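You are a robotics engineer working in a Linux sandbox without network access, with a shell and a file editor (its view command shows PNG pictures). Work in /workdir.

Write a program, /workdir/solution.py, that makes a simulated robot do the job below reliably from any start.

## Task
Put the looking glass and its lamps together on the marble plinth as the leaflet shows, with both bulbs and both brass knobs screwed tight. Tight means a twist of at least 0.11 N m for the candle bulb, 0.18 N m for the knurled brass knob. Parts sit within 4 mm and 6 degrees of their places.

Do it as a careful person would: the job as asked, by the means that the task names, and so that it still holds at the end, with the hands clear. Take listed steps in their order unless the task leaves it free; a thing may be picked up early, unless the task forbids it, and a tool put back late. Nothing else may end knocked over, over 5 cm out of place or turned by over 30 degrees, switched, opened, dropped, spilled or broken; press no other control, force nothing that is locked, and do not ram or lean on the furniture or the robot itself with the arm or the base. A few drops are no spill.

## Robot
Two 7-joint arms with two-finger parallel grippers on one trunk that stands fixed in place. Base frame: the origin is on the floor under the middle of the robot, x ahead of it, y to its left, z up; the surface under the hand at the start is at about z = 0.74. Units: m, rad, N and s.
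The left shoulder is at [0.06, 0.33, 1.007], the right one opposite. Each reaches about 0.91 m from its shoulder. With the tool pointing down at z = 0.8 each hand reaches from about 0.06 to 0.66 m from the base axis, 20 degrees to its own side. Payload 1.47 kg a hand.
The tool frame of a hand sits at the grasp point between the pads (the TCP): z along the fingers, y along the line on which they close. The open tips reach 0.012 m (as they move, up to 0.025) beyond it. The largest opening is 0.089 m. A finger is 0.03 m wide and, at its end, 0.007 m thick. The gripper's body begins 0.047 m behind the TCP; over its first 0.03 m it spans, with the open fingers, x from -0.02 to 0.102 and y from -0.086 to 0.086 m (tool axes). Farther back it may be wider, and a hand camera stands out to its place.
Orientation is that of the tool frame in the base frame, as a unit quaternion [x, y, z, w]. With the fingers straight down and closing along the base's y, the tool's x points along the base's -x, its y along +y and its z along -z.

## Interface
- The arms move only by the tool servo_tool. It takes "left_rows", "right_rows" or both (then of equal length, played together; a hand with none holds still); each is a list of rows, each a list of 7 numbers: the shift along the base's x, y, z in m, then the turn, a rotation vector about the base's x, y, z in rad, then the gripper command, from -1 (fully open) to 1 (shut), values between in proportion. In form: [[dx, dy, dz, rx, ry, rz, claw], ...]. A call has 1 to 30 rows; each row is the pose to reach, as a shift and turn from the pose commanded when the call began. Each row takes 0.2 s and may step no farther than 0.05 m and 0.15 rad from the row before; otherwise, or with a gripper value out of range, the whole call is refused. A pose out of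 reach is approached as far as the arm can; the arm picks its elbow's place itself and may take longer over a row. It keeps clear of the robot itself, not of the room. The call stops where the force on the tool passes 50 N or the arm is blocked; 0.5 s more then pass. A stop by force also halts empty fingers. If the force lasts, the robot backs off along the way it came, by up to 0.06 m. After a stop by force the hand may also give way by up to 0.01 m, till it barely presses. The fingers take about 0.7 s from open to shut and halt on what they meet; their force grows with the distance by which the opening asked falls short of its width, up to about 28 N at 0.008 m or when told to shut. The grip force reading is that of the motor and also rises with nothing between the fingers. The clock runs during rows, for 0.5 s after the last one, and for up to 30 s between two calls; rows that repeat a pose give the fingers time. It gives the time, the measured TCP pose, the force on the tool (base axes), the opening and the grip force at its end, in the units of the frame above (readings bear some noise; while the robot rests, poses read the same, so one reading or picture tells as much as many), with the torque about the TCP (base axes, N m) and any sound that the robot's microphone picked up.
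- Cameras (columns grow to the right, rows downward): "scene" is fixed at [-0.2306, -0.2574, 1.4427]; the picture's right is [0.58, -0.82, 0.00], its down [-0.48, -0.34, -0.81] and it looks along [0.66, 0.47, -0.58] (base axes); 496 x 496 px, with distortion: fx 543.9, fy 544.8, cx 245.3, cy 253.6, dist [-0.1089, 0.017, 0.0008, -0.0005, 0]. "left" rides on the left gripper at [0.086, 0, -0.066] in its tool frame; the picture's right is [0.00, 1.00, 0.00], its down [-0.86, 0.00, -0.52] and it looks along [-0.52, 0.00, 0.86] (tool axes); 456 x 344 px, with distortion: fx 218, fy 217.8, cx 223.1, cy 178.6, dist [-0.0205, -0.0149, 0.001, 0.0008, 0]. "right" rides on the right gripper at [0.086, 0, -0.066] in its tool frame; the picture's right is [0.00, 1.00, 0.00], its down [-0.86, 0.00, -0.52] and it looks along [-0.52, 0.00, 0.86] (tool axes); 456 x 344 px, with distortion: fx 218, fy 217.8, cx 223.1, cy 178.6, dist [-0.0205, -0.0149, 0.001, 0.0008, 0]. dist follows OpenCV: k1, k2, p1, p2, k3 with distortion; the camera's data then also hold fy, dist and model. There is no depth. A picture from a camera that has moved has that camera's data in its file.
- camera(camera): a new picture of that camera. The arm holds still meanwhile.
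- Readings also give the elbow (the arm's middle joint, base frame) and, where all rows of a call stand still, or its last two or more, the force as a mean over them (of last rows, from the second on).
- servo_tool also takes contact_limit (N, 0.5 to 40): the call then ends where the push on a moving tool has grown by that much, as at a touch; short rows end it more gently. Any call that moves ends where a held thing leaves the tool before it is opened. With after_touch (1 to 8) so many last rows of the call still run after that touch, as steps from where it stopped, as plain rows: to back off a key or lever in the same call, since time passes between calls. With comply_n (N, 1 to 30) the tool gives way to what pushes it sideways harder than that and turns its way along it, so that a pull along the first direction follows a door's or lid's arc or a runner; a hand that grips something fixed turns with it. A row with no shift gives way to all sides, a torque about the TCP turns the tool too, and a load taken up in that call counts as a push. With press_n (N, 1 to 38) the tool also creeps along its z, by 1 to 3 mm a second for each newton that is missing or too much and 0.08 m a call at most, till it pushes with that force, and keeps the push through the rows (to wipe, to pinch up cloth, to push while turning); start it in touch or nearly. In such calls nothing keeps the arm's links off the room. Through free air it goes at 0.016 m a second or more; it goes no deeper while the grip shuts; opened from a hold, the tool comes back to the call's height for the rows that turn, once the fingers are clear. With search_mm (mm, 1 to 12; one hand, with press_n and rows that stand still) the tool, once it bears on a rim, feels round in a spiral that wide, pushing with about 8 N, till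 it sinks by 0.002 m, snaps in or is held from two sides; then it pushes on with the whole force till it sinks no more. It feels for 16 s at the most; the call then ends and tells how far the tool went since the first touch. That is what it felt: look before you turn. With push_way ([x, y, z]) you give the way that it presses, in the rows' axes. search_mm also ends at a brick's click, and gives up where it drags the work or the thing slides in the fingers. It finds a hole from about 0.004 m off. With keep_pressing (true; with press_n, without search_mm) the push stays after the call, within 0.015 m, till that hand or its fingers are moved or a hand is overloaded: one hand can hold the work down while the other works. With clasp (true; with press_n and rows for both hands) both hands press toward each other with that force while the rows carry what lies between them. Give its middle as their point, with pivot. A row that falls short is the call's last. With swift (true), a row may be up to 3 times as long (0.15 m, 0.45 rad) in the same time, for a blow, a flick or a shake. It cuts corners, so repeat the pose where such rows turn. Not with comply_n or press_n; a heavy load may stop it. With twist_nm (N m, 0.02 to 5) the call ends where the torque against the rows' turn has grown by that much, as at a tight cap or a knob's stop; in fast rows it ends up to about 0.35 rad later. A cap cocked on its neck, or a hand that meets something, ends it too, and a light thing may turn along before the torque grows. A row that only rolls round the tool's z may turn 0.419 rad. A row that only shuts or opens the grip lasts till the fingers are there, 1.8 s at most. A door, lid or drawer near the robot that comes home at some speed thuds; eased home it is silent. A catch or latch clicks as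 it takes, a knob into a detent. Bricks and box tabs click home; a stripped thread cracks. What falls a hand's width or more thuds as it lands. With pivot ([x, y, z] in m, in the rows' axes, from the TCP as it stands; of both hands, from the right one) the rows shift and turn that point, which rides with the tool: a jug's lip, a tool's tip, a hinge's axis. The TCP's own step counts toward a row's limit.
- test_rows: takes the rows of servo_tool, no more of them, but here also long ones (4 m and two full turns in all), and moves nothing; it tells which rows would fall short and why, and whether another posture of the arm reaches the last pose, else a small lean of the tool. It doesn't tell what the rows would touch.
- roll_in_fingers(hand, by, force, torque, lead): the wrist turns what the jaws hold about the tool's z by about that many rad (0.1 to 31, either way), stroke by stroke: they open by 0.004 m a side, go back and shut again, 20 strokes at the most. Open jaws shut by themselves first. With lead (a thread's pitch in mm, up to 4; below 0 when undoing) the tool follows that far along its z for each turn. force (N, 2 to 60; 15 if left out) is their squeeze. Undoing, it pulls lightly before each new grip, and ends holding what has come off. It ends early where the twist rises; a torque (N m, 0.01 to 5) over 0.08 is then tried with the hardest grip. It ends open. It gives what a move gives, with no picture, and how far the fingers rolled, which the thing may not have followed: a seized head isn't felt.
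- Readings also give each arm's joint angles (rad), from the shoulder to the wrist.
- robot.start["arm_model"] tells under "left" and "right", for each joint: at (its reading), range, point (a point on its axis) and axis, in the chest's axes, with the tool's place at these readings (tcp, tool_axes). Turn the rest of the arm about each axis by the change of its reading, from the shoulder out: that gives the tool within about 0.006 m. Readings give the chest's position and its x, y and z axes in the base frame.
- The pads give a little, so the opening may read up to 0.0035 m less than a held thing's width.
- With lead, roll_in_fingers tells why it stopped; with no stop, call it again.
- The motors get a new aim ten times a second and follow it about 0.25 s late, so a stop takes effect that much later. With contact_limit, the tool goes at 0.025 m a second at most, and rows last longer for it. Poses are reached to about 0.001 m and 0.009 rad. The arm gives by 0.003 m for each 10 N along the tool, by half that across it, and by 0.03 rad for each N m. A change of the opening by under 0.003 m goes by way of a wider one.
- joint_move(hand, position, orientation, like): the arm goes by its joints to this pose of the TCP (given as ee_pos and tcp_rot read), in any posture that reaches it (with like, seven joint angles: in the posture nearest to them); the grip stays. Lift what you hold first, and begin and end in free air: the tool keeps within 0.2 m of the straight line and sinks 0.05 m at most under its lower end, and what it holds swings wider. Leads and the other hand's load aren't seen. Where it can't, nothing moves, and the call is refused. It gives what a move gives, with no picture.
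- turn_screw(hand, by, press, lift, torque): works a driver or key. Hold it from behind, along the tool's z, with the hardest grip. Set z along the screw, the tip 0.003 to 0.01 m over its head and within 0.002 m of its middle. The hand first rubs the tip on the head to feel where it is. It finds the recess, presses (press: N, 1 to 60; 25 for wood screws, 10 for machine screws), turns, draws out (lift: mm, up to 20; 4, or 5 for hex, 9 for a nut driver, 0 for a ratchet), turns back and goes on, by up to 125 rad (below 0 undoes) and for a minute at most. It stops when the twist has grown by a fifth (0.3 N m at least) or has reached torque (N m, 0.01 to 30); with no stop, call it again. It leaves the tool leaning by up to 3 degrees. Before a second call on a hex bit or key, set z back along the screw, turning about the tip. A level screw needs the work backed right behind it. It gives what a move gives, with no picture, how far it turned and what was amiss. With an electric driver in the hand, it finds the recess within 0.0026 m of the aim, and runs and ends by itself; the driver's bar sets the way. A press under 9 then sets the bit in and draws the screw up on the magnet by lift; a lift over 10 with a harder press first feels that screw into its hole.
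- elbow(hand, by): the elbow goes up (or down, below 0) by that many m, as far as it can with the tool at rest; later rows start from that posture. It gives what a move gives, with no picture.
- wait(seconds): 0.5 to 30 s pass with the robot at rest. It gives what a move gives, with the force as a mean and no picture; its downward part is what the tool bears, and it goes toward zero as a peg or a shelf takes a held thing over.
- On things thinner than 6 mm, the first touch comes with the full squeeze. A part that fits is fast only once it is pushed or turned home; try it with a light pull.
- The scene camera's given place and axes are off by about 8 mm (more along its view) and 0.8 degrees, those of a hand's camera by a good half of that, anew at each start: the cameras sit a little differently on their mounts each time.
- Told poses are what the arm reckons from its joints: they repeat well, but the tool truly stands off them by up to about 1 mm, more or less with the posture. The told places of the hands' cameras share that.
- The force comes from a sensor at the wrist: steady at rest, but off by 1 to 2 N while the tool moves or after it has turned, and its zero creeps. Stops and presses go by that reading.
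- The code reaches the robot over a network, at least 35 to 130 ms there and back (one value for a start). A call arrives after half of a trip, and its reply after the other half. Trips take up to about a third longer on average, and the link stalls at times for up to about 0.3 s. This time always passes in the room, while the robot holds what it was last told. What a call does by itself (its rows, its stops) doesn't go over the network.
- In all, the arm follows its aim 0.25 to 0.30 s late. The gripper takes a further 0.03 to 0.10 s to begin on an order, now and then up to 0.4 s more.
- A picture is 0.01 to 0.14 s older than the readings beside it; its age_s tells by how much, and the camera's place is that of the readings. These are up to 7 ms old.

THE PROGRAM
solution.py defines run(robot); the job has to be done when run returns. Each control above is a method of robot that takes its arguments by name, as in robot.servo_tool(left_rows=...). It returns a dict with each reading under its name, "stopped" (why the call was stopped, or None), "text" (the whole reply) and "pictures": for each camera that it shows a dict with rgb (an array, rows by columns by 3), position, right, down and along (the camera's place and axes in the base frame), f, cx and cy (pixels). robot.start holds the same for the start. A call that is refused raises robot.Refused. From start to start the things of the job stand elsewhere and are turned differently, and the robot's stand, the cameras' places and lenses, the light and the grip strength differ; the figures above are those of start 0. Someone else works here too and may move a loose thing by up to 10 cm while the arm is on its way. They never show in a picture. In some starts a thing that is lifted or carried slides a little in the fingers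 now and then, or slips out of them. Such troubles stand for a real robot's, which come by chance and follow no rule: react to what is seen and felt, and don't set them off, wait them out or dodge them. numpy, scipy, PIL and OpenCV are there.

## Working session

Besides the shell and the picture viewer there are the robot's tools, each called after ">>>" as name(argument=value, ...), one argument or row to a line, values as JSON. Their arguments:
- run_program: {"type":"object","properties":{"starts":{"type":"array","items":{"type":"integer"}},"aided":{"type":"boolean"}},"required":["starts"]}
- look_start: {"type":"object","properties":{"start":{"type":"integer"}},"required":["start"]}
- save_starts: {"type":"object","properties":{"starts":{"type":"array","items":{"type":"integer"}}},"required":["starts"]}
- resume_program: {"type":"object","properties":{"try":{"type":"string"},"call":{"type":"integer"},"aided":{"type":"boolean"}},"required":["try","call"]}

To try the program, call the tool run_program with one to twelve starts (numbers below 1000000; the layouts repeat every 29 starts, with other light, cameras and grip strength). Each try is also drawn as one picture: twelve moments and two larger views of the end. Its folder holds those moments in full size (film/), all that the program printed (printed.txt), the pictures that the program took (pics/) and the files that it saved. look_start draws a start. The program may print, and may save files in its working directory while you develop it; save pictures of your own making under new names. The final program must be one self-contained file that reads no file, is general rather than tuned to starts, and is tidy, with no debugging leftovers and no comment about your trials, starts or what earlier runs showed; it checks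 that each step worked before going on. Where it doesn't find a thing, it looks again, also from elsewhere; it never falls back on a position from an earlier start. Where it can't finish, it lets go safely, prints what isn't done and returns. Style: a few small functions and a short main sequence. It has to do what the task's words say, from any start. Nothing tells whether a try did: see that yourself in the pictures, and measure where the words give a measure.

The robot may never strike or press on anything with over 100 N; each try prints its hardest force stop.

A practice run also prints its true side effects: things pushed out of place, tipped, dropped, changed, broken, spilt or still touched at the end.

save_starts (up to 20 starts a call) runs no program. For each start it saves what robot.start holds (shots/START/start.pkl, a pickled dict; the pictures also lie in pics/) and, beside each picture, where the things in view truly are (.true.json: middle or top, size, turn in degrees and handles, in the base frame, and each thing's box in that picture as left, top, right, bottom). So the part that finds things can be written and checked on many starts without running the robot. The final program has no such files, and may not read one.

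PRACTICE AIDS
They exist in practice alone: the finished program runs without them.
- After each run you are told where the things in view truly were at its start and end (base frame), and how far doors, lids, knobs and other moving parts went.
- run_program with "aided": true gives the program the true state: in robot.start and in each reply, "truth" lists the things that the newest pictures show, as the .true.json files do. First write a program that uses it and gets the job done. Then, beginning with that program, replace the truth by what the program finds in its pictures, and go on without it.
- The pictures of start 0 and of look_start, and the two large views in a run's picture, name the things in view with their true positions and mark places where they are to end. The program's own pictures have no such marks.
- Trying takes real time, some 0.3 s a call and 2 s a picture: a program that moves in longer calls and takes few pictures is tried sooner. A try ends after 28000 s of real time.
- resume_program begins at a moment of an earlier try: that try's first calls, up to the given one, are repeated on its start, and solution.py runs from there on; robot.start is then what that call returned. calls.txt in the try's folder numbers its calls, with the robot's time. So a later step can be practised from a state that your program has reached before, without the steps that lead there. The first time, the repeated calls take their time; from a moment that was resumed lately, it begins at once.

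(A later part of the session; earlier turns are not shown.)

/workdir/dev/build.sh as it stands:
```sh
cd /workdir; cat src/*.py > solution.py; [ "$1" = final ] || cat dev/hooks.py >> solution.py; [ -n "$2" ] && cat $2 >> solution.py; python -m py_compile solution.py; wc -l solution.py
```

```bash
cd /workdir && sh dev/build.sh final && cp solution.py dev/solution_047.py && rm -rf dev/src_047 && cp -r src dev/src_047 && diff dev/solution_045.py solution.py; grep -c "truth\|open(\|pickle" solution.py; pgrep -f "ksim|t18"
```

```text
1354 solution.py
949,952c949,953
<     def is_handy(self, kind, pose):
<         """Whether the left hand could take a part near this pose from above, leaning toward its top if it lies."""
<         slant = turn(z=heading(pose[:, 2])) @ turn(y=30) if 45 < lean(pose) < 135 else shift(z=kind.hold)
<         places = apply(pose, kind.middle)[:2] + box(12, 12, 0)[::2, :2]
---
>     def is_handy(self, kind, way):
>         """Whether the left hand could take a part from above after a move; leaning toward its top if it still lies."""
>         lies = all(45 < lean(pose) < 135 for pose in (way.pose, way.target))
>         slant = turn(z=heading(way.target[:, 2])) @ turn(y=30) if lies else shift(z=kind.hold)
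>         places = apply(way.target, kind.middle)[:2] + box(12, 12, 0)[::2, :2]
1039c1040
<                 if total < limit and (way.final or room.is_handy(kind, way.target)) and room.reaches(way.release, arm):
---
>                 if total < limit and (way.final or room.is_handy(kind, way)) and room.reaches(way.release, arm):
0
```

>>> run_program(
  starts=[287,260,261,262,263,264,265,266,267,268],
)

```text
start 287: the program ran to its end; ended at 1819 s after 788 calls; force stops 0; side effects: none; picture: runs/047_start287/film.png
truly, at the start (base frame, m): frosted lamp shade middle [0.547, -0.101, 0.805], turned 80.0 degrees; grooved post middle [0.375, 0.518, 0.758], turned -90.0 degrees; frosted lamp shade middle [0.385, -0.301, 0.797], turned -144.0 degrees; grooved post middle [0.375, 0.448, 0.758], turned -90.0 degrees; two-sided mirror pane middle [0.535, 0.453, 0.823], turned -90.0 degrees; top rail middle [0.26, 0.26, 0.756], turned -55.0 degrees; candle bulb middle [0.371, 0.151, 0.794], turned -169.0 degrees; knurled brass knob middle [0.55, 0.212, 0.762], turned 148.0 degrees; candle bulb middle [0.273, -0.148, 0.794], turned -172.0 degrees; knurled brass knob middle [0.398, -0.035, 0.762], turned -14.0 degrees; marble plinth middle [0.465, 0.168, 0.778], turned -90.0 degrees; green felt board middle [0.405, 0.168, 0.756], turned -90.0 degrees; pink t-shirt middle [0.684, -0.356, 0.781], its own corners (two of the hem, then the upper outer ends) [[0.765, -0.36, 0.745], [0.679, -0.379, 0.746], [0.663, -0.274, 0.755], [0.742, -0.415, 0.75]], the middle of its top edge [0.589, -0.303, 0.745], 16% lying open; looking glass leaflet middle [0.711, 0.188, 0.873], turned -90.0 degrees; small washing tub middle [0.69, -0.352, 0.785],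 turned 90.0 degrees
truly, at the end (base frame, m): frosted lamp shade middle [0.465, 0.034, 0.838], turned -145.0 degrees; grooved post middle [0.465, 0.242, 0.856], turned -93.0 degrees; frosted lamp shade middle [0.465, 0.302, 0.838], turned 139.0 degrees; grooved post middle [0.465, 0.094, 0.856], turned 88.0 degrees; two-sided mirror pane middle [0.465, 0.167, 0.853], turned -90.0 degrees; top rail middle [0.465, 0.168, 0.938], turned -89.0 degrees; candle bulb middle [0.466, 0.034, 0.836], turned 146.0 degrees; knurled brass knob middle [0.465, 0.242, 0.96], turned -129.0 degrees; candle bulb middle [0.465, 0.302, 0.837], turned -65.0 degrees; knurled brass knob middle [0.465, 0.094, 0.96], turned 13.0 degrees; pink t-shirt middle [0.684, -0.356, 0.781], its own corners (two of the hem, then the upper outer ends) [[0.765, -0.36, 0.745], [0.679, -0.379, 0.746], [0.663, -0.274, 0.755], [0.742, -0.415, 0.75]], the middle of its top edge [0.589, -0.303, 0.745], 16% lying open; small washing tub middle [0.69, -0.352, 0.785], turned 90.0 degrees; looking glass leaflet middle [0.711, 0.188, 0.873], turned -90.0 degrees
truly, parts that move: pedal bin lid turns from 0 (shut) to 94 (open) degrees: -0 at the start, -0 to -0 on the way, -0 at the end
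Trying again: the post slipped out of the fingers.
The looking glass is put together.

start 260: the program ran to its end; ended at 1721 s after 726 calls; force stops 0; side effects: none; picture: runs/047_start260/film.png
truly, at the start (base frame, m): frosted lamp shade middle [0.409, 0.039, 0.805], turned -169.0 degrees; grooved post middle [0.525, 0.568, 0.758], turned -90.0 degrees; frosted lamp shade middle [0.598, -0.251, 0.797], turned 168.0 degrees; grooved post middle [0.525, 0.498, 0.758], turned -90.0 degrees; two-sided mirror pane middle [0.685, 0.503, 0.823], turned -90.0 degrees; top rail middle [0.446, 0.16, 0.756], turned -1.0 degrees; candle bulb middle [0.587, -0.029, 0.794], turned 152.0 degrees; knurled brass knob middle [0.706, 0.33, 0.762], turned -90.0 degrees; candle bulb middle [0.663, -0.13, 0.794], turned -127.0 degrees; knurled brass knob middle [0.711, 0.256, 0.762], turned 9.0 degrees; green felt board middle [0.555, 0.218, 0.756], turned -90.0 degrees; marble plinth middle [0.615, 0.218, 0.778], turned -90.0 degrees
truly, at the end (base frame, m): frosted lamp shade middle [0.615, 0.085, 0.838], turned 177.0 degrees; grooved post middle [0.615, 0.292, 0.856], turned -93.0 degrees; frosted lamp shade middle [0.615, 0.353, 0.838], turned -146.0 degrees; grooved post middle [0.615, 0.144, 0.856], turned 87.0 degrees; two-sided mirror pane middle [0.615, 0.218, 0.853], turned -90.0 degrees; top rail middle [0.614, 0.217, 0.938], turned 90.0 degrees; candle bulb middle [0.615, 0.084, 0.837], turned 155.0 degrees; knurled brass knob middle [0.615, 0.292, 0.96], turned 169.0 degrees; candle bulb middle [0.615, 0.352, 0.836], turned -81.0 degrees; knurled brass knob middle [0.615, 0.144, 0.96], turned -102.0 degrees; pink t-shirt middle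 [0.834, -0.306, 0.781], its own corners (two of the hem, then the upper outer ends) [[0.915, -0.31, 0.745], [0.829, -0.329, 0.746], [0.813, -0.224, 0.755], [0.892, -0.365, 0.75]], the middle of its top edge [0.739, -0.253, 0.745], 16% lying open; marble plinth middle [0.615, 0.218, 0.778], turned -90.0 degrees; looking glass leaflet middle [0.884, 0.287, 0.873], turned -86.0 degrees; small washing tub middle [0.84, -0.302, 0.785], turned 90.0 degrees; green felt board middle [0.555, 0.218, 0.756], turned -90.0 degrees
truly, parts that move: pedal bin lid turns from 0 (shut) to 94 (open) degrees: -0 at the start, -0 to -0 on the way, -0 at the end
The looking glass is put together.

start 261: the program ran to its end; ended at 1578 s after 650 calls; force stops 0; side effects: none; picture: runs/047_start261/film.png
truly, at the start (base frame, m): frosted lamp shade middle [0.326, 0.123, 0.805], turned -113.0 degrees; grooved post middle [0.375, 0.568, 0.758], turned -90.0 degrees; frosted lamp shade middle [0.413, 0.0, 0.805], turned 95.0 degrees; grooved post middle [0.375, 0.498, 0.758], turned -90.0 degrees; two-sided mirror pane middle [0.535, 0.503, 0.823], turned -90.0 degrees; top rail middle [0.36, 0.276, 0.756], turned 102.0 degrees; candle bulb middle [0.546, 0.178, 0.794], turned 65.0 degrees; knurled brass knob middle [0.391, -0.141, 0.762], turned -78.0 degrees; candle bulb middle [0.269, -0.183, 0.786], turned -145.0 degrees; knurled brass knob middle [0.46, -0.083, 0.762], turned -58.0 degrees; marble plinth middle [0.465, 0.218, 0.778], turned -90.0 degrees; green felt board middle [0.405, 0.218, 0.756], turned -90.0 degrees; pink t-shirt middle [0.684, -0.306, 0.781], its own corners (two of the hem, then the upper outer ends) [[0.765, -0.309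, 0.745], [0.679, -0.329, 0.746], [0.663, -0.224, 0.755], [0.742, -0.365, 0.75]], the middle of its top edge [0.589, -0.252, 0.745], 16% lying open; looking glass leaflet middle [0.719, 0.194, 0.873], turned -96.0 degrees; small washing tub middle [0.69, -0.302, 0.785], turned 90.0 degrees
truly, at the end (base frame, m): frosted lamp shade middle [0.465, 0.352, 0.838], turned 97.0 degrees; grooved post middle [0.465, 0.292, 0.856], turned -93.0 degrees; frosted lamp shade middle [0.465, 0.085, 0.838], turned -100.0 degrees; grooved post middle [0.465, 0.145, 0.856], turned 89.0 degrees; two-sided mirror pane middle [0.465, 0.217, 0.853], turned 90.0 degrees; top rail middle [0.465, 0.217, 0.938], turned 91.0 degrees; candle bulb middle [0.465, 0.084, 0.836], turned 35.0 degrees; knurled brass knob middle [0.465, 0.292, 0.96], turned 124.0 degrees; candle bulb middle [0.465, 0.352, 0.837], turned -22.0 degrees; knurled brass knob middle [0.465, 0.145, 0.96], turned -89.0 degrees; pink t-shirt middle [0.684, -0.306, 0.781], its own corners (two of the hem, then the upper outer ends) [[0.765, -0.309, 0.745], [0.679, -0.329, 0.746], [0.663, -0.224, 0.755], [0.742, -0.365, 0.75]], the middle of its top edge [0.589, -0.252, 0.745], 16% lying open; small washing tub middle [0.69, -0.302, 0.785], turned 90.0 degrees; looking glass leaflet middle [0.719, 0.194, 0.873], turned -96.0 degrees; marble plinth middle [0.465, 0.218, 0.778], turned -90.0 degrees
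truly, parts that move: pedal bin lid turns from 0 (shut) to 94 (open) degrees: -0 at the start, -0 to -0 on the way, -0 at the end
Trying again: the post is not where it was seen.
The looking glass is put together.

start 262: the program ran to its end; ended at 1745 s after 752 calls; force stops 0; side effects: none; picture: runs/047_start262/film.png
truly, at the start (base frame, m): frosted lamp shade middle [0.3, -0.028, 0.805], turned -118.0 degrees; grooved post middle [0.425, 0.468, 0.758], turned -90.0 degrees; frosted lamp shade middle [0.547, -0.119, 0.805], turned 111.0 degrees; grooved post middle [0.425, 0.398, 0.758], turned -90.0 degrees; two-sided mirror pane middle [0.585, 0.403, 0.823], turned -90.0 degrees; top rail middle [0.374, 0.136, 0.756], turned -139.0 degrees; candle bulb middle [0.411, -0.068, 0.794], turned -88.0 degrees; knurled brass knob middle [0.481, -0.241, 0.762], turned -143.0 degrees; candle bulb middle [0.607, -0.237, 0.794], turned 45.0 degrees; knurled brass knob middle [0.405, -0.344, 0.752], turned -73.0 degrees; marble plinth middle [0.515, 0.118, 0.778], turned -90.0 degrees; green felt board middle [0.455, 0.118, 0.756], turned -90.0 degrees; looking glass leaflet middle [0.766, 0.057, 0.873], turned -94.0 degrees
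truly, at the end (base frame, m): frosted lamp shade middle [0.515, 0.252, 0.838], turned -148.0 degrees; grooved post middle [0.514, 0.192, 0.856], turned -92.0 degrees; frosted lamp shade middle [0.516, -0.016, 0.838], turned -158.0 degrees; grooved post middle [0.514, 0.044, 0.856], turned 88.0 degrees; two-sided mirror pane middle [0.514, 0.119, 0.853], turned 90.0 degrees; top rail middle [0.514, 0.118, 0.938], turned -89.0 degrees; candle bulb middle [0.515, -0.016, 0.836], turned 93.0 degrees; knurled brass knob middle [0.514, 0.044, 0.96], turned -151.0 degrees; candle bulb middle [0.514, 0.252, 0.837], turned -131.0 degrees; knurled brass knob middle [0.514, 0.192, 0.96], turned 101.0 degrees; pink t-shirt middle [0.734, -0.406, 0.781], its own corners (two of the hem, then the upper outer ends) [[0.815, -0.409, 0.745], [0.729, -0.429, 0.746], [0.714, -0.324, 0.755], [0.792, -0.465, 0.75]], the middle of its top edge [0.639, -0.352, 0.745], 16% lying open; small washing tub middle [0.74, -0.402, 0.785], turned 90.0 degrees
truly, parts that move: pedal bin lid turns from 0 (shut) to 94 (open) degrees: -0 at the start, -0 to -0 on the way, -0 at the end
The looking glass is put together.

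start 263: the program ran to its end; ended at 2145 s after 957 calls; force stops 0; side effects: none; picture: runs/047_start263/film.png
truly, at the start (base frame, m): frosted lamp shade middle [0.596, -0.119, 0.805], turned 92.0 degrees; grooved post middle [0.425, 0.468, 0.758], turned -90.0 degrees; frosted lamp shade middle [0.466, -0.231, 0.805], turned 48.0 degrees; grooved post middle [0.425, 0.398, 0.758], turned -90.0 degrees; two-sided mirror pane middle [0.585, 0.403, 0.823], turned -90.0 degrees; top rail middle [0.319, 0.164, 0.756], turned 84.0 degrees; candle bulb middle [0.622, -0.22, 0.786], turned -73.0 degrees; knurled brass knob middle [0.478, -0.09, 0.762], turned -22.0 degrees; candle bulb middle [0.298, -0.209, 0.794], turned -125.0 degrees; knurled brass knob middle [0.394, 0.116, 0.762], turned 72.0 degrees; marble plinth middle [0.515, 0.118, 0.778], turned -90.0 degrees; green felt board middle [0.455, 0.118, 0.756], turned -90.0 degrees; looking glass leaflet middle [0.779, 0.179, 0.873], turned -99.0 degrees
truly, at the end (base frame, m): frosted lamp shade middle [0.515, -0.015, 0.838], turned 62.0 degrees; grooved post middle [0.515, 0.192, 0.856], turned -93.0 degrees; frosted lamp shade middle [0.516, 0.253, 0.838], turned -102.0 degrees; grooved post middle [0.515, 0.045, 0.856], turned 88.0 degrees; two-sided mirror pane middle [0.515, 0.118, 0.853], turned -89.0 degrees; top rail middle [0.515, 0.117, 0.938], turned 91.0 degrees; candle bulb middle [0.515, -0.016, 0.836], turned 107.0 degrees; knurled brass knob middle [0.515, 0.045, 0.96], turned -56.0 degrees; candle bulb middle [0.515, 0.252, 0.837], turned 58.0 degrees; knurled brass knob middle [0.515, 0.192, 0.96], turned 155.0 degrees; pink t-shirt middle [0.734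, -0.406, 0.781], its own corners (two of the hem, then the upper outer ends) [[0.815, -0.409, 0.745], [0.729, -0.429, 0.746], [0.714, -0.324, 0.755], [0.792, -0.465, 0.75]], the middle of its top edge [0.639, -0.352, 0.745], 16% lying open; small washing tub middle [0.74, -0.402, 0.785], turned 90.0 degrees; looking glass leaflet middle [0.779, 0.179, 0.873], turned -99.0 degrees
truly, parts that move: pedal bin lid turns from 0 (shut) to 94 (open) degrees: -0 at the start, -0 to -0 on the way, -0 at the end
Trying again: the post is not where it was seen.
Trying again: the rail does not go into its place.
The looking glass is put together.

start 264: the program ran to its end; ended at 2188 s after 921 calls; force stops 0; side effects: none; picture: runs/047_start264/film.png
truly, at the start (base frame, m): frosted lamp shade middle [0.514, -0.304, 0.766], turned 172.0 degrees; grooved post middle [0.525, 0.518, 0.758], turned -90.0 degrees; frosted lamp shade middle [0.621, -0.113, 0.805], turned -117.0 degrees; grooved post middle [0.525, 0.448, 0.758], turned -90.0 degrees; two-sided mirror pane middle [0.685, 0.453, 0.823], turned -90.0 degrees; top rail middle [0.461, 0.16, 0.756], turned -35.0 degrees; candle bulb middle [0.695, 0.153, 0.794], turned -107.0 degrees; knurled brass knob middle [0.492, 0.026, 0.762], turned -132.0 degrees; candle bulb middle [0.743, -0.106, 0.758], turned -78.0 degrees; knurled brass knob middle [0.504, -0.111, 0.762], turned 154.0 degrees; green felt board middle [0.555, 0.168, 0.756], turned -90.0 degrees; marble plinth middle [0.615, 0.168, 0.778], turned -90.0 degrees
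truly, at the end (base frame, m): frosted lamp shade middle [0.615, 0.303, 0.838], turned 138.0 degrees; grooved post middle [0.615, 0.242, 0.856], turned -93.0 degrees; frosted lamp shade middle [0.615, 0.034, 0.838], turned 138.0 degrees; grooved post middle [0.615, 0.094, 0.856], turned 88.0 degrees; two-sided mirror pane middle [0.615, 0.168, 0.853], turned 90.0 degrees; top rail middle [0.614, 0.167, 0.938], turned -89.0 degrees; candle bulb middle [0.615, 0.034, 0.837], turned 144.0 degrees; knurled brass knob middle [0.615, 0.094, 0.96], turned 90.0 degrees; candle bulb middle [0.615, 0.302, 0.836], turned -44.0 degrees; knurled brass knob middle [0.615, 0.242, 0.96], turned 54.0 degrees; pink t-shirt middle [0.834, -0.356, 0.781], its own corners (two of the hem, then the upper outer ends) [[0.915, -0.36, 0.745], [0.829, -0.379, 0.746], [0.813, -0.274, 0.755], [0.892, -0.415, 0.75]], the middle of its top edge [0.739, -0.303, 0.745], 16% lying open; small washing tub middle [0.84, -0.352, 0.785], turned 90.0 degrees; marble plinth middle [0.615, 0.168, 0.778], turned -90.0 degrees; looking glass leaflet middle [0.872, 0.214, 0.873], turned -90.0 degrees
truly, parts that move: pedal bin lid turns from 0 (shut) to 94 (open) degrees: -0 at the start, -0 to -0 on the way, -0 at the end
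Trying again: the post slipped out of the fingers.
The looking glass is put together.

start 265: the program ran to its end; ended at 1622 s after 663 calls; force stops 0; side effects: none; picture: runs/047_start265/film.png
truly, at the start (base frame, m): frosted lamp shade middle [0.297, -0.116, 0.805], turned -145.0 degrees; grooved post middle [0.425, 0.468, 0.758], turned -90.0 degrees; frosted lamp shade middle [0.425, -0.051, 0.805], turned -173.0 degrees; grooved post middle [0.425, 0.398, 0.758], turned -90.0 degrees; two-sided mirror pane middle [0.585, 0.403, 0.823], turned -90.0 degrees; top rail middle [0.351, 0.132, 0.756], turned -140.0 degrees; candle bulb middle [0.402, -0.189, 0.794], turned -127.0 degrees; knurled brass knob middle [0.368, 0.262, 0.762], turned -167.0 degrees; candle bulb middle [0.462, -0.154, 0.794], turned 70.0 degrees; knurled brass knob middle [0.419, -0.259, 0.762], turned -144.0 degrees; marble plinth middle [0.515, 0.118, 0.778], turned -90.0 degrees; green felt board middle [0.455, 0.118, 0.756], turned -90.0 degrees; looking glass leaflet middle [0.778, 0.147, 0.873], turned -81.0 degrees
truly, at the end (base frame, m): frosted lamp shade middle [0.516, 0.253, 0.838], turned -70.0 degrees; grooved post middle [0.515, 0.192, 0.856], turned -93.0 degrees; frosted lamp shade middle [0.515, -0.016, 0.838], turned -68.0 degrees; grooved post middle [0.515, 0.045, 0.856], turned 89.0 degrees; two-sided mirror pane middle [0.515, 0.119, 0.853], turned 90.0 degrees; top rail middle [0.514, 0.118, 0.938], turned -89.0 degrees; candle bulb middle [0.515, 0.252, 0.837], turned -154.0 degrees; knurled brass knob middle [0.515, 0.045, 0.96], turned 86.0 degrees; candle bulb middle [0.515, -0.016, 0.836], turned 85.0 degrees;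 knurled brass knob middle [0.515, 0.192, 0.96], turned 117.0 degrees; pink t-shirt middle [0.734, -0.406, 0.781], its own corners (two of the hem, then the upper outer ends) [[0.815, -0.409, 0.745], [0.729, -0.429, 0.746], [0.714, -0.324, 0.755], [0.792, -0.465, 0.75]], the middle of its top edge [0.639, -0.352, 0.745], 16% lying open; small washing tub middle [0.74, -0.402, 0.785], turned 90.0 degrees; looking glass leaflet middle [0.778, 0.147, 0.873], turned -81.0 degrees
truly, parts that move: pedal bin lid turns from 0 (shut) to 94 (open) degrees: -0 at the start, -0 to -0 on the way, -0 at the end
The looking glass is put together.

start 266: the program ran to its end; ended at 1760 s after 733 calls; force stops 0; side effects: none; picture: runs/047_start266/film.png
truly, at the start (base frame, m): frosted lamp shade middle [0.543, -0.122, 0.805], turned 165.0 degrees; grooved post middle [0.425, 0.518, 0.758], turned -90.0 degrees; frosted lamp shade middle [0.377, 0.066, 0.805], turned -56.0 degrees; grooved post middle [0.425, 0.448, 0.758], turned -90.0 degrees; two-sided mirror pane middle [0.585, 0.453, 0.823], turned -90.0 degrees; top rail middle [0.341, 0.335, 0.756], turned 4.0 degrees; candle bulb middle [0.48, -0.267, 0.757], turned 28.0 degrees; knurled brass knob middle [0.463, 0.379, 0.762], turned 36.0 degrees; candle bulb middle [0.281, 0.032, 0.786], turned -73.0 degrees; knurled brass knob middle [0.302, 0.192, 0.762], turned 6.0 degrees; marble plinth middle [0.515, 0.168, 0.778], turned -90.0 degrees; green felt board middle [0.455, 0.168, 0.756], turned -90.0 degrees; looking glass leaflet middle [0.748, 0.056, 0.873], turned -87.0 degrees; pink t-shirt middle [0.734, -0.356, 0.781], its own corners (two of the hem, then the upper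 outer ends) [[0.815, -0.36, 0.745], [0.729, -0.379, 0.746], [0.713, -0.274, 0.755], [0.792, -0.415, 0.75]], the middle of its top edge [0.639, -0.303, 0.745], 16% lying open; small washing tub middle [0.74, -0.352, 0.785], turned 90.0 degrees
truly, at the end (base frame, m): frosted lamp shade middle [0.516, 0.301, 0.838], turned 12.0 degrees; grooved post middle [0.515, 0.242, 0.856], turned -93.0 degrees; frosted lamp shade middle [0.514, 0.034, 0.838], turned 59.0 degrees; grooved post middle [0.515, 0.094, 0.856], turned 88.0 degrees; two-sided mirror pane middle [0.515, 0.168, 0.853], turned -90.0 degrees; top rail middle [0.514, 0.168, 0.938], turned -90.0 degrees; candle bulb middle [0.515, 0.302, 0.837], turned -48.0 degrees; knurled brass knob middle [0.515, 0.242, 0.96], turned -63.0 degrees; candle bulb middle [0.515, 0.034, 0.836], turned 21.0 degrees; knurled brass knob middle [0.515, 0.094, 0.96], turned -11.0 degrees; pink t-shirt middle [0.734, -0.356, 0.781], its own corners (two of the hem, then the upper outer ends) [[0.815, -0.36, 0.745], [0.729, -0.379, 0.746], [0.713, -0.274, 0.755], [0.792, -0.415, 0.75]], the middle of its top edge [0.639, -0.303, 0.745], 16% lying open; small washing tub middle [0.74, -0.352, 0.785], turned 90.0 degrees; marble plinth middle [0.515, 0.168, 0.778], turned -90.0 degrees
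truly, parts that move: pedal bin lid turns from 0 (shut) to 94 (open) degrees: -0 at the start, -0 to -0 on the way, -0 at the end
The looking glass is put together.

start 267: the program ran to its end; ended at 1965 s after 863 calls; force stops 0; side effects: none; picture: runs/047_start267/film.png
truly, at the start (base frame, m): frosted lamp shade middle [0.264, 0.027, 0.805], turned -49.0 degrees; grooved post middle [0.375, 0.568, 0.758], turned -90.0 degrees; frosted lamp shade middle [0.409, -0.273, 0.766], turned 9.0 degrees; grooved post middle [0.375, 0.498, 0.758], turned -90.0 degrees; two-sided mirror pane middle [0.535, 0.503, 0.823], turned -90.0 degrees; top rail middle [0.254, 0.212, 0.756], turned 77.0 degrees; candle bulb middle [0.32, -0.199, 0.756], turned 17.0 degrees; knurled brass knob middle [0.446, 0.429, 0.762], turned 18.0 degrees; candle bulb middle [0.464, -0.027, 0.794], turned -133.0 degrees; knurled brass knob middle [0.624, 0.213, 0.755], turned 71.0 degrees; marble plinth middle [0.465, 0.218, 0.778], turned -90.0 degrees; green felt board middle [0.405, 0.218, 0.756], turned -90.0 degrees; pink t-shirt middle [0.684, -0.306, 0.781], its own corners (two of the hem, then the upper outer ends) [[0.765, -0.31, 0.745], [0.679, -0.329, 0.746], [0.663, -0.224, 0.755], [0.742, -0.365, 0.75]], the middle of its top edge [0.589, -0.253, 0.745], 16% lying open; looking glass leaflet middle [0.734, 0.22, 0.873], turned -94.0 degrees; small washing tub middle [0.69, -0.302, 0.785], turned 90.0 degrees
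truly, at the end (base frame, m): frosted lamp shade middle [0.465, 0.085, 0.838], turned 116.0 degrees; grooved post middle [0.465, 0.292, 0.856], turned -93.0 degrees; frosted lamp shade middle [0.466, 0.352, 0.838], turned -72.0 degrees; grooved post middle [0.465, 0.144, 0.856], turned 88.0 degrees; two-sided mirror pane middle [0.465, 0.218, 0.853], turned -89.0 degrees; top rail middle [0.465, 0.218, 0.938], turned -89.0 degrees; candle bulb middle [0.465, 0.352, 0.836], turned -87.0 degrees; knurled brass knob middle [0.465, 0.292, 0.96], turned -25.0 degrees; candle bulb middle [0.465, 0.084, 0.836], turned -43.0 degrees; knurled brass knob middle [0.465, 0.144, 0.96], turned -154.0 degrees; pink t-shirt middle [0.684, -0.306, 0.781], its own corners (two of the hem, then the upper outer ends) [[0.765, -0.31, 0.745], [0.679, -0.329, 0.746], [0.663, -0.224, 0.755], [0.742, -0.365, 0.75]], the middle of its top edge [0.589, -0.253, 0.745], 16% lying open; small washing tub middle [0.69, -0.302, 0.785], turned 90.0 degrees; looking glass leaflet middle [0.734, 0.22, 0.873], turned -94.0 degrees; marble plinth middle [0.465, 0.218, 0.778], turned -90.0 degrees
truly, parts that move: pedal bin lid turns from 0 (shut) to 94 (open) degrees: -0 at the start, -0 to -0 on the way, -0 at the end
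Trying again: the post is not where it was seen.
The looking glass is put together.

start 268: the program ran to its end; ended at 2108 s after 952 calls; force stops 0; side effects: none; picture: runs/047_start268/film.png
truly, at the start (base frame, m): frosted lamp shade middle [0.545, -0.103, 0.805], turned -136.0 degrees; grooved post middle [0.375, 0.468, 0.758], turned -90.0 degrees; frosted lamp shade middle [0.408, -0.235, 0.805], turned 23.0 degrees; grooved post middle [0.375, 0.398, 0.758], turned -90.0 degrees; two-sided mirror pane middle [0.535, 0.403, 0.823], turned -90.0 degrees; top rail middle [0.298, 0.248, 0.756], turned -99.0 degrees; candle bulb middle [0.221, 0.12, 0.786], turned 129.0 degrees; knurled brass knob middle [0.389, 0.249, 0.762], turned 121.0 degrees; candle bulb middle [0.315, -0.235, 0.794], turned 14.0 degrees; knurled brass knob middle [0.382, -0.332, 0.754], turned -121.0 degrees; marble plinth middle [0.465, 0.118, 0.778], turned -90.0 degrees; green felt board middle [0.405, 0.118, 0.756], turned -90.0 degrees; looking glass leaflet middle [0.742, 0.102, 0.873], turned -101.0 degrees; pink t-shirt middle [0.684, -0.406, 0.781], its own corners (two of the hem, then the upper outer ends) [[0.765, -0.409, 0.745], [0.679, -0.429, 0.746], [0.664, -0.324, 0.755], [0.742, -0.465, 0.75]], the middle of its top edge [0.589, -0.352, 0.745], 16% lying open; small washing tub middle [0.69, -0.402, 0.785], turned 90.0 degrees
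truly, at the end (base frame, m): frosted lamp shade middle [0.465, -0.015, 0.838], turned -16.0 degrees; grooved post middle [0.464, 0.192, 0.856], turned -93.0 degrees; frosted lamp shade middle [0.464, 0.253, 0.838], turned 95.0 degrees; grooved post middle [0.465, 0.045, 0.856], turned 89.0 degrees; two-sided mirror pane middle [0.464, 0.119, 0.853], turned 90.0 degrees; top rail middle [0.464, 0.119, 0.938], turned -89.0 degrees; candle bulb middle [0.464, 0.253, 0.836], turned -110.0 degrees; knurled brass knob middle [0.465, 0.045, 0.96], turned 99.0 degrees; candle bulb middle [0.465, -0.015, 0.837], turned 19.0 degrees; knurled brass knob middle [0.465, 0.192, 0.96], turned 115.0 degrees; pink t-shirt middle [0.684, -0.406, 0.781], its own corners (two of the hem, then the upper outer ends) [[0.765, -0.409, 0.745], [0.679, -0.429, 0.746], [0.664, -0.324, 0.755], [0.742, -0.465, 0.75]], the middle of its top edge [0.589, -0.352, 0.745], 16% lying open; small washing tub middle [0.69, -0.402, 0.785], turned 90.0 degrees
truly, parts that move: pedal bin lid turns from 0 (shut) to 94 (open) degrees: -0 at the start, -0 to -0 on the way, -0 at the end
Trying again: the knob slipped out of the fingers.
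The looking glass is put together.
```

```bash
cd /workdir && cmp solution.py dev/solution_047.py && cmp solution.py runs/047_start268/solution.py && echo "final = tested"; grep -n -i "truth\|open(\|pickle\|debug\|trial\|start [0-9]\|earlier run" solution.py; grep -n "print(" solution.py; awk 'length>120' solution.py | wc -l
```

```text
final = tested
1290:            print(f"Trying again: {trouble}.")
1354:    print(f"Not done: {'; '.join(bench.faults)}." if bench.faults else "The looking glass is put together.")
0
```

View /workdir/runs/047_start268/film.png

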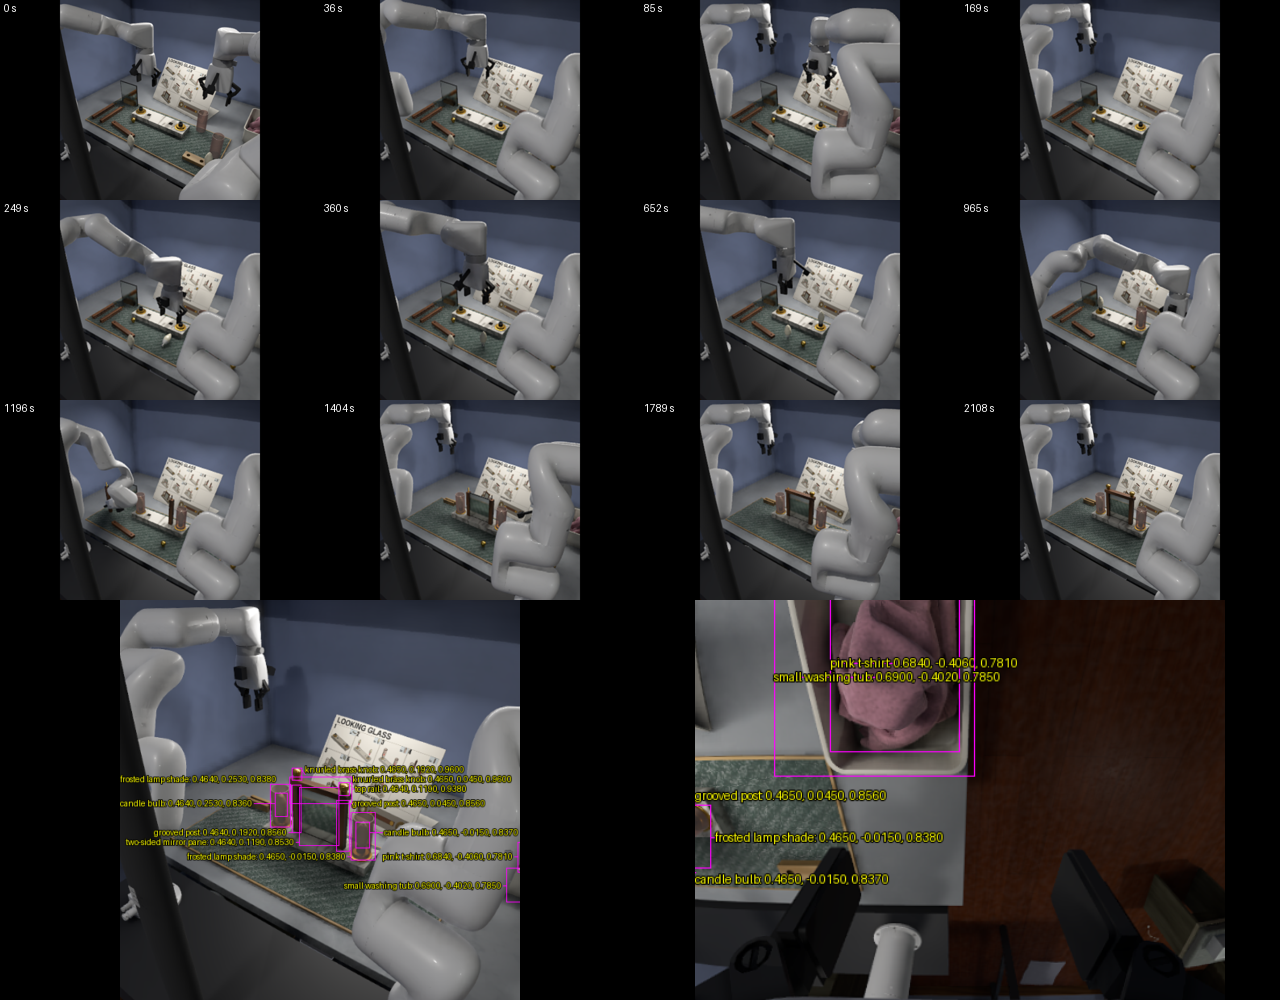

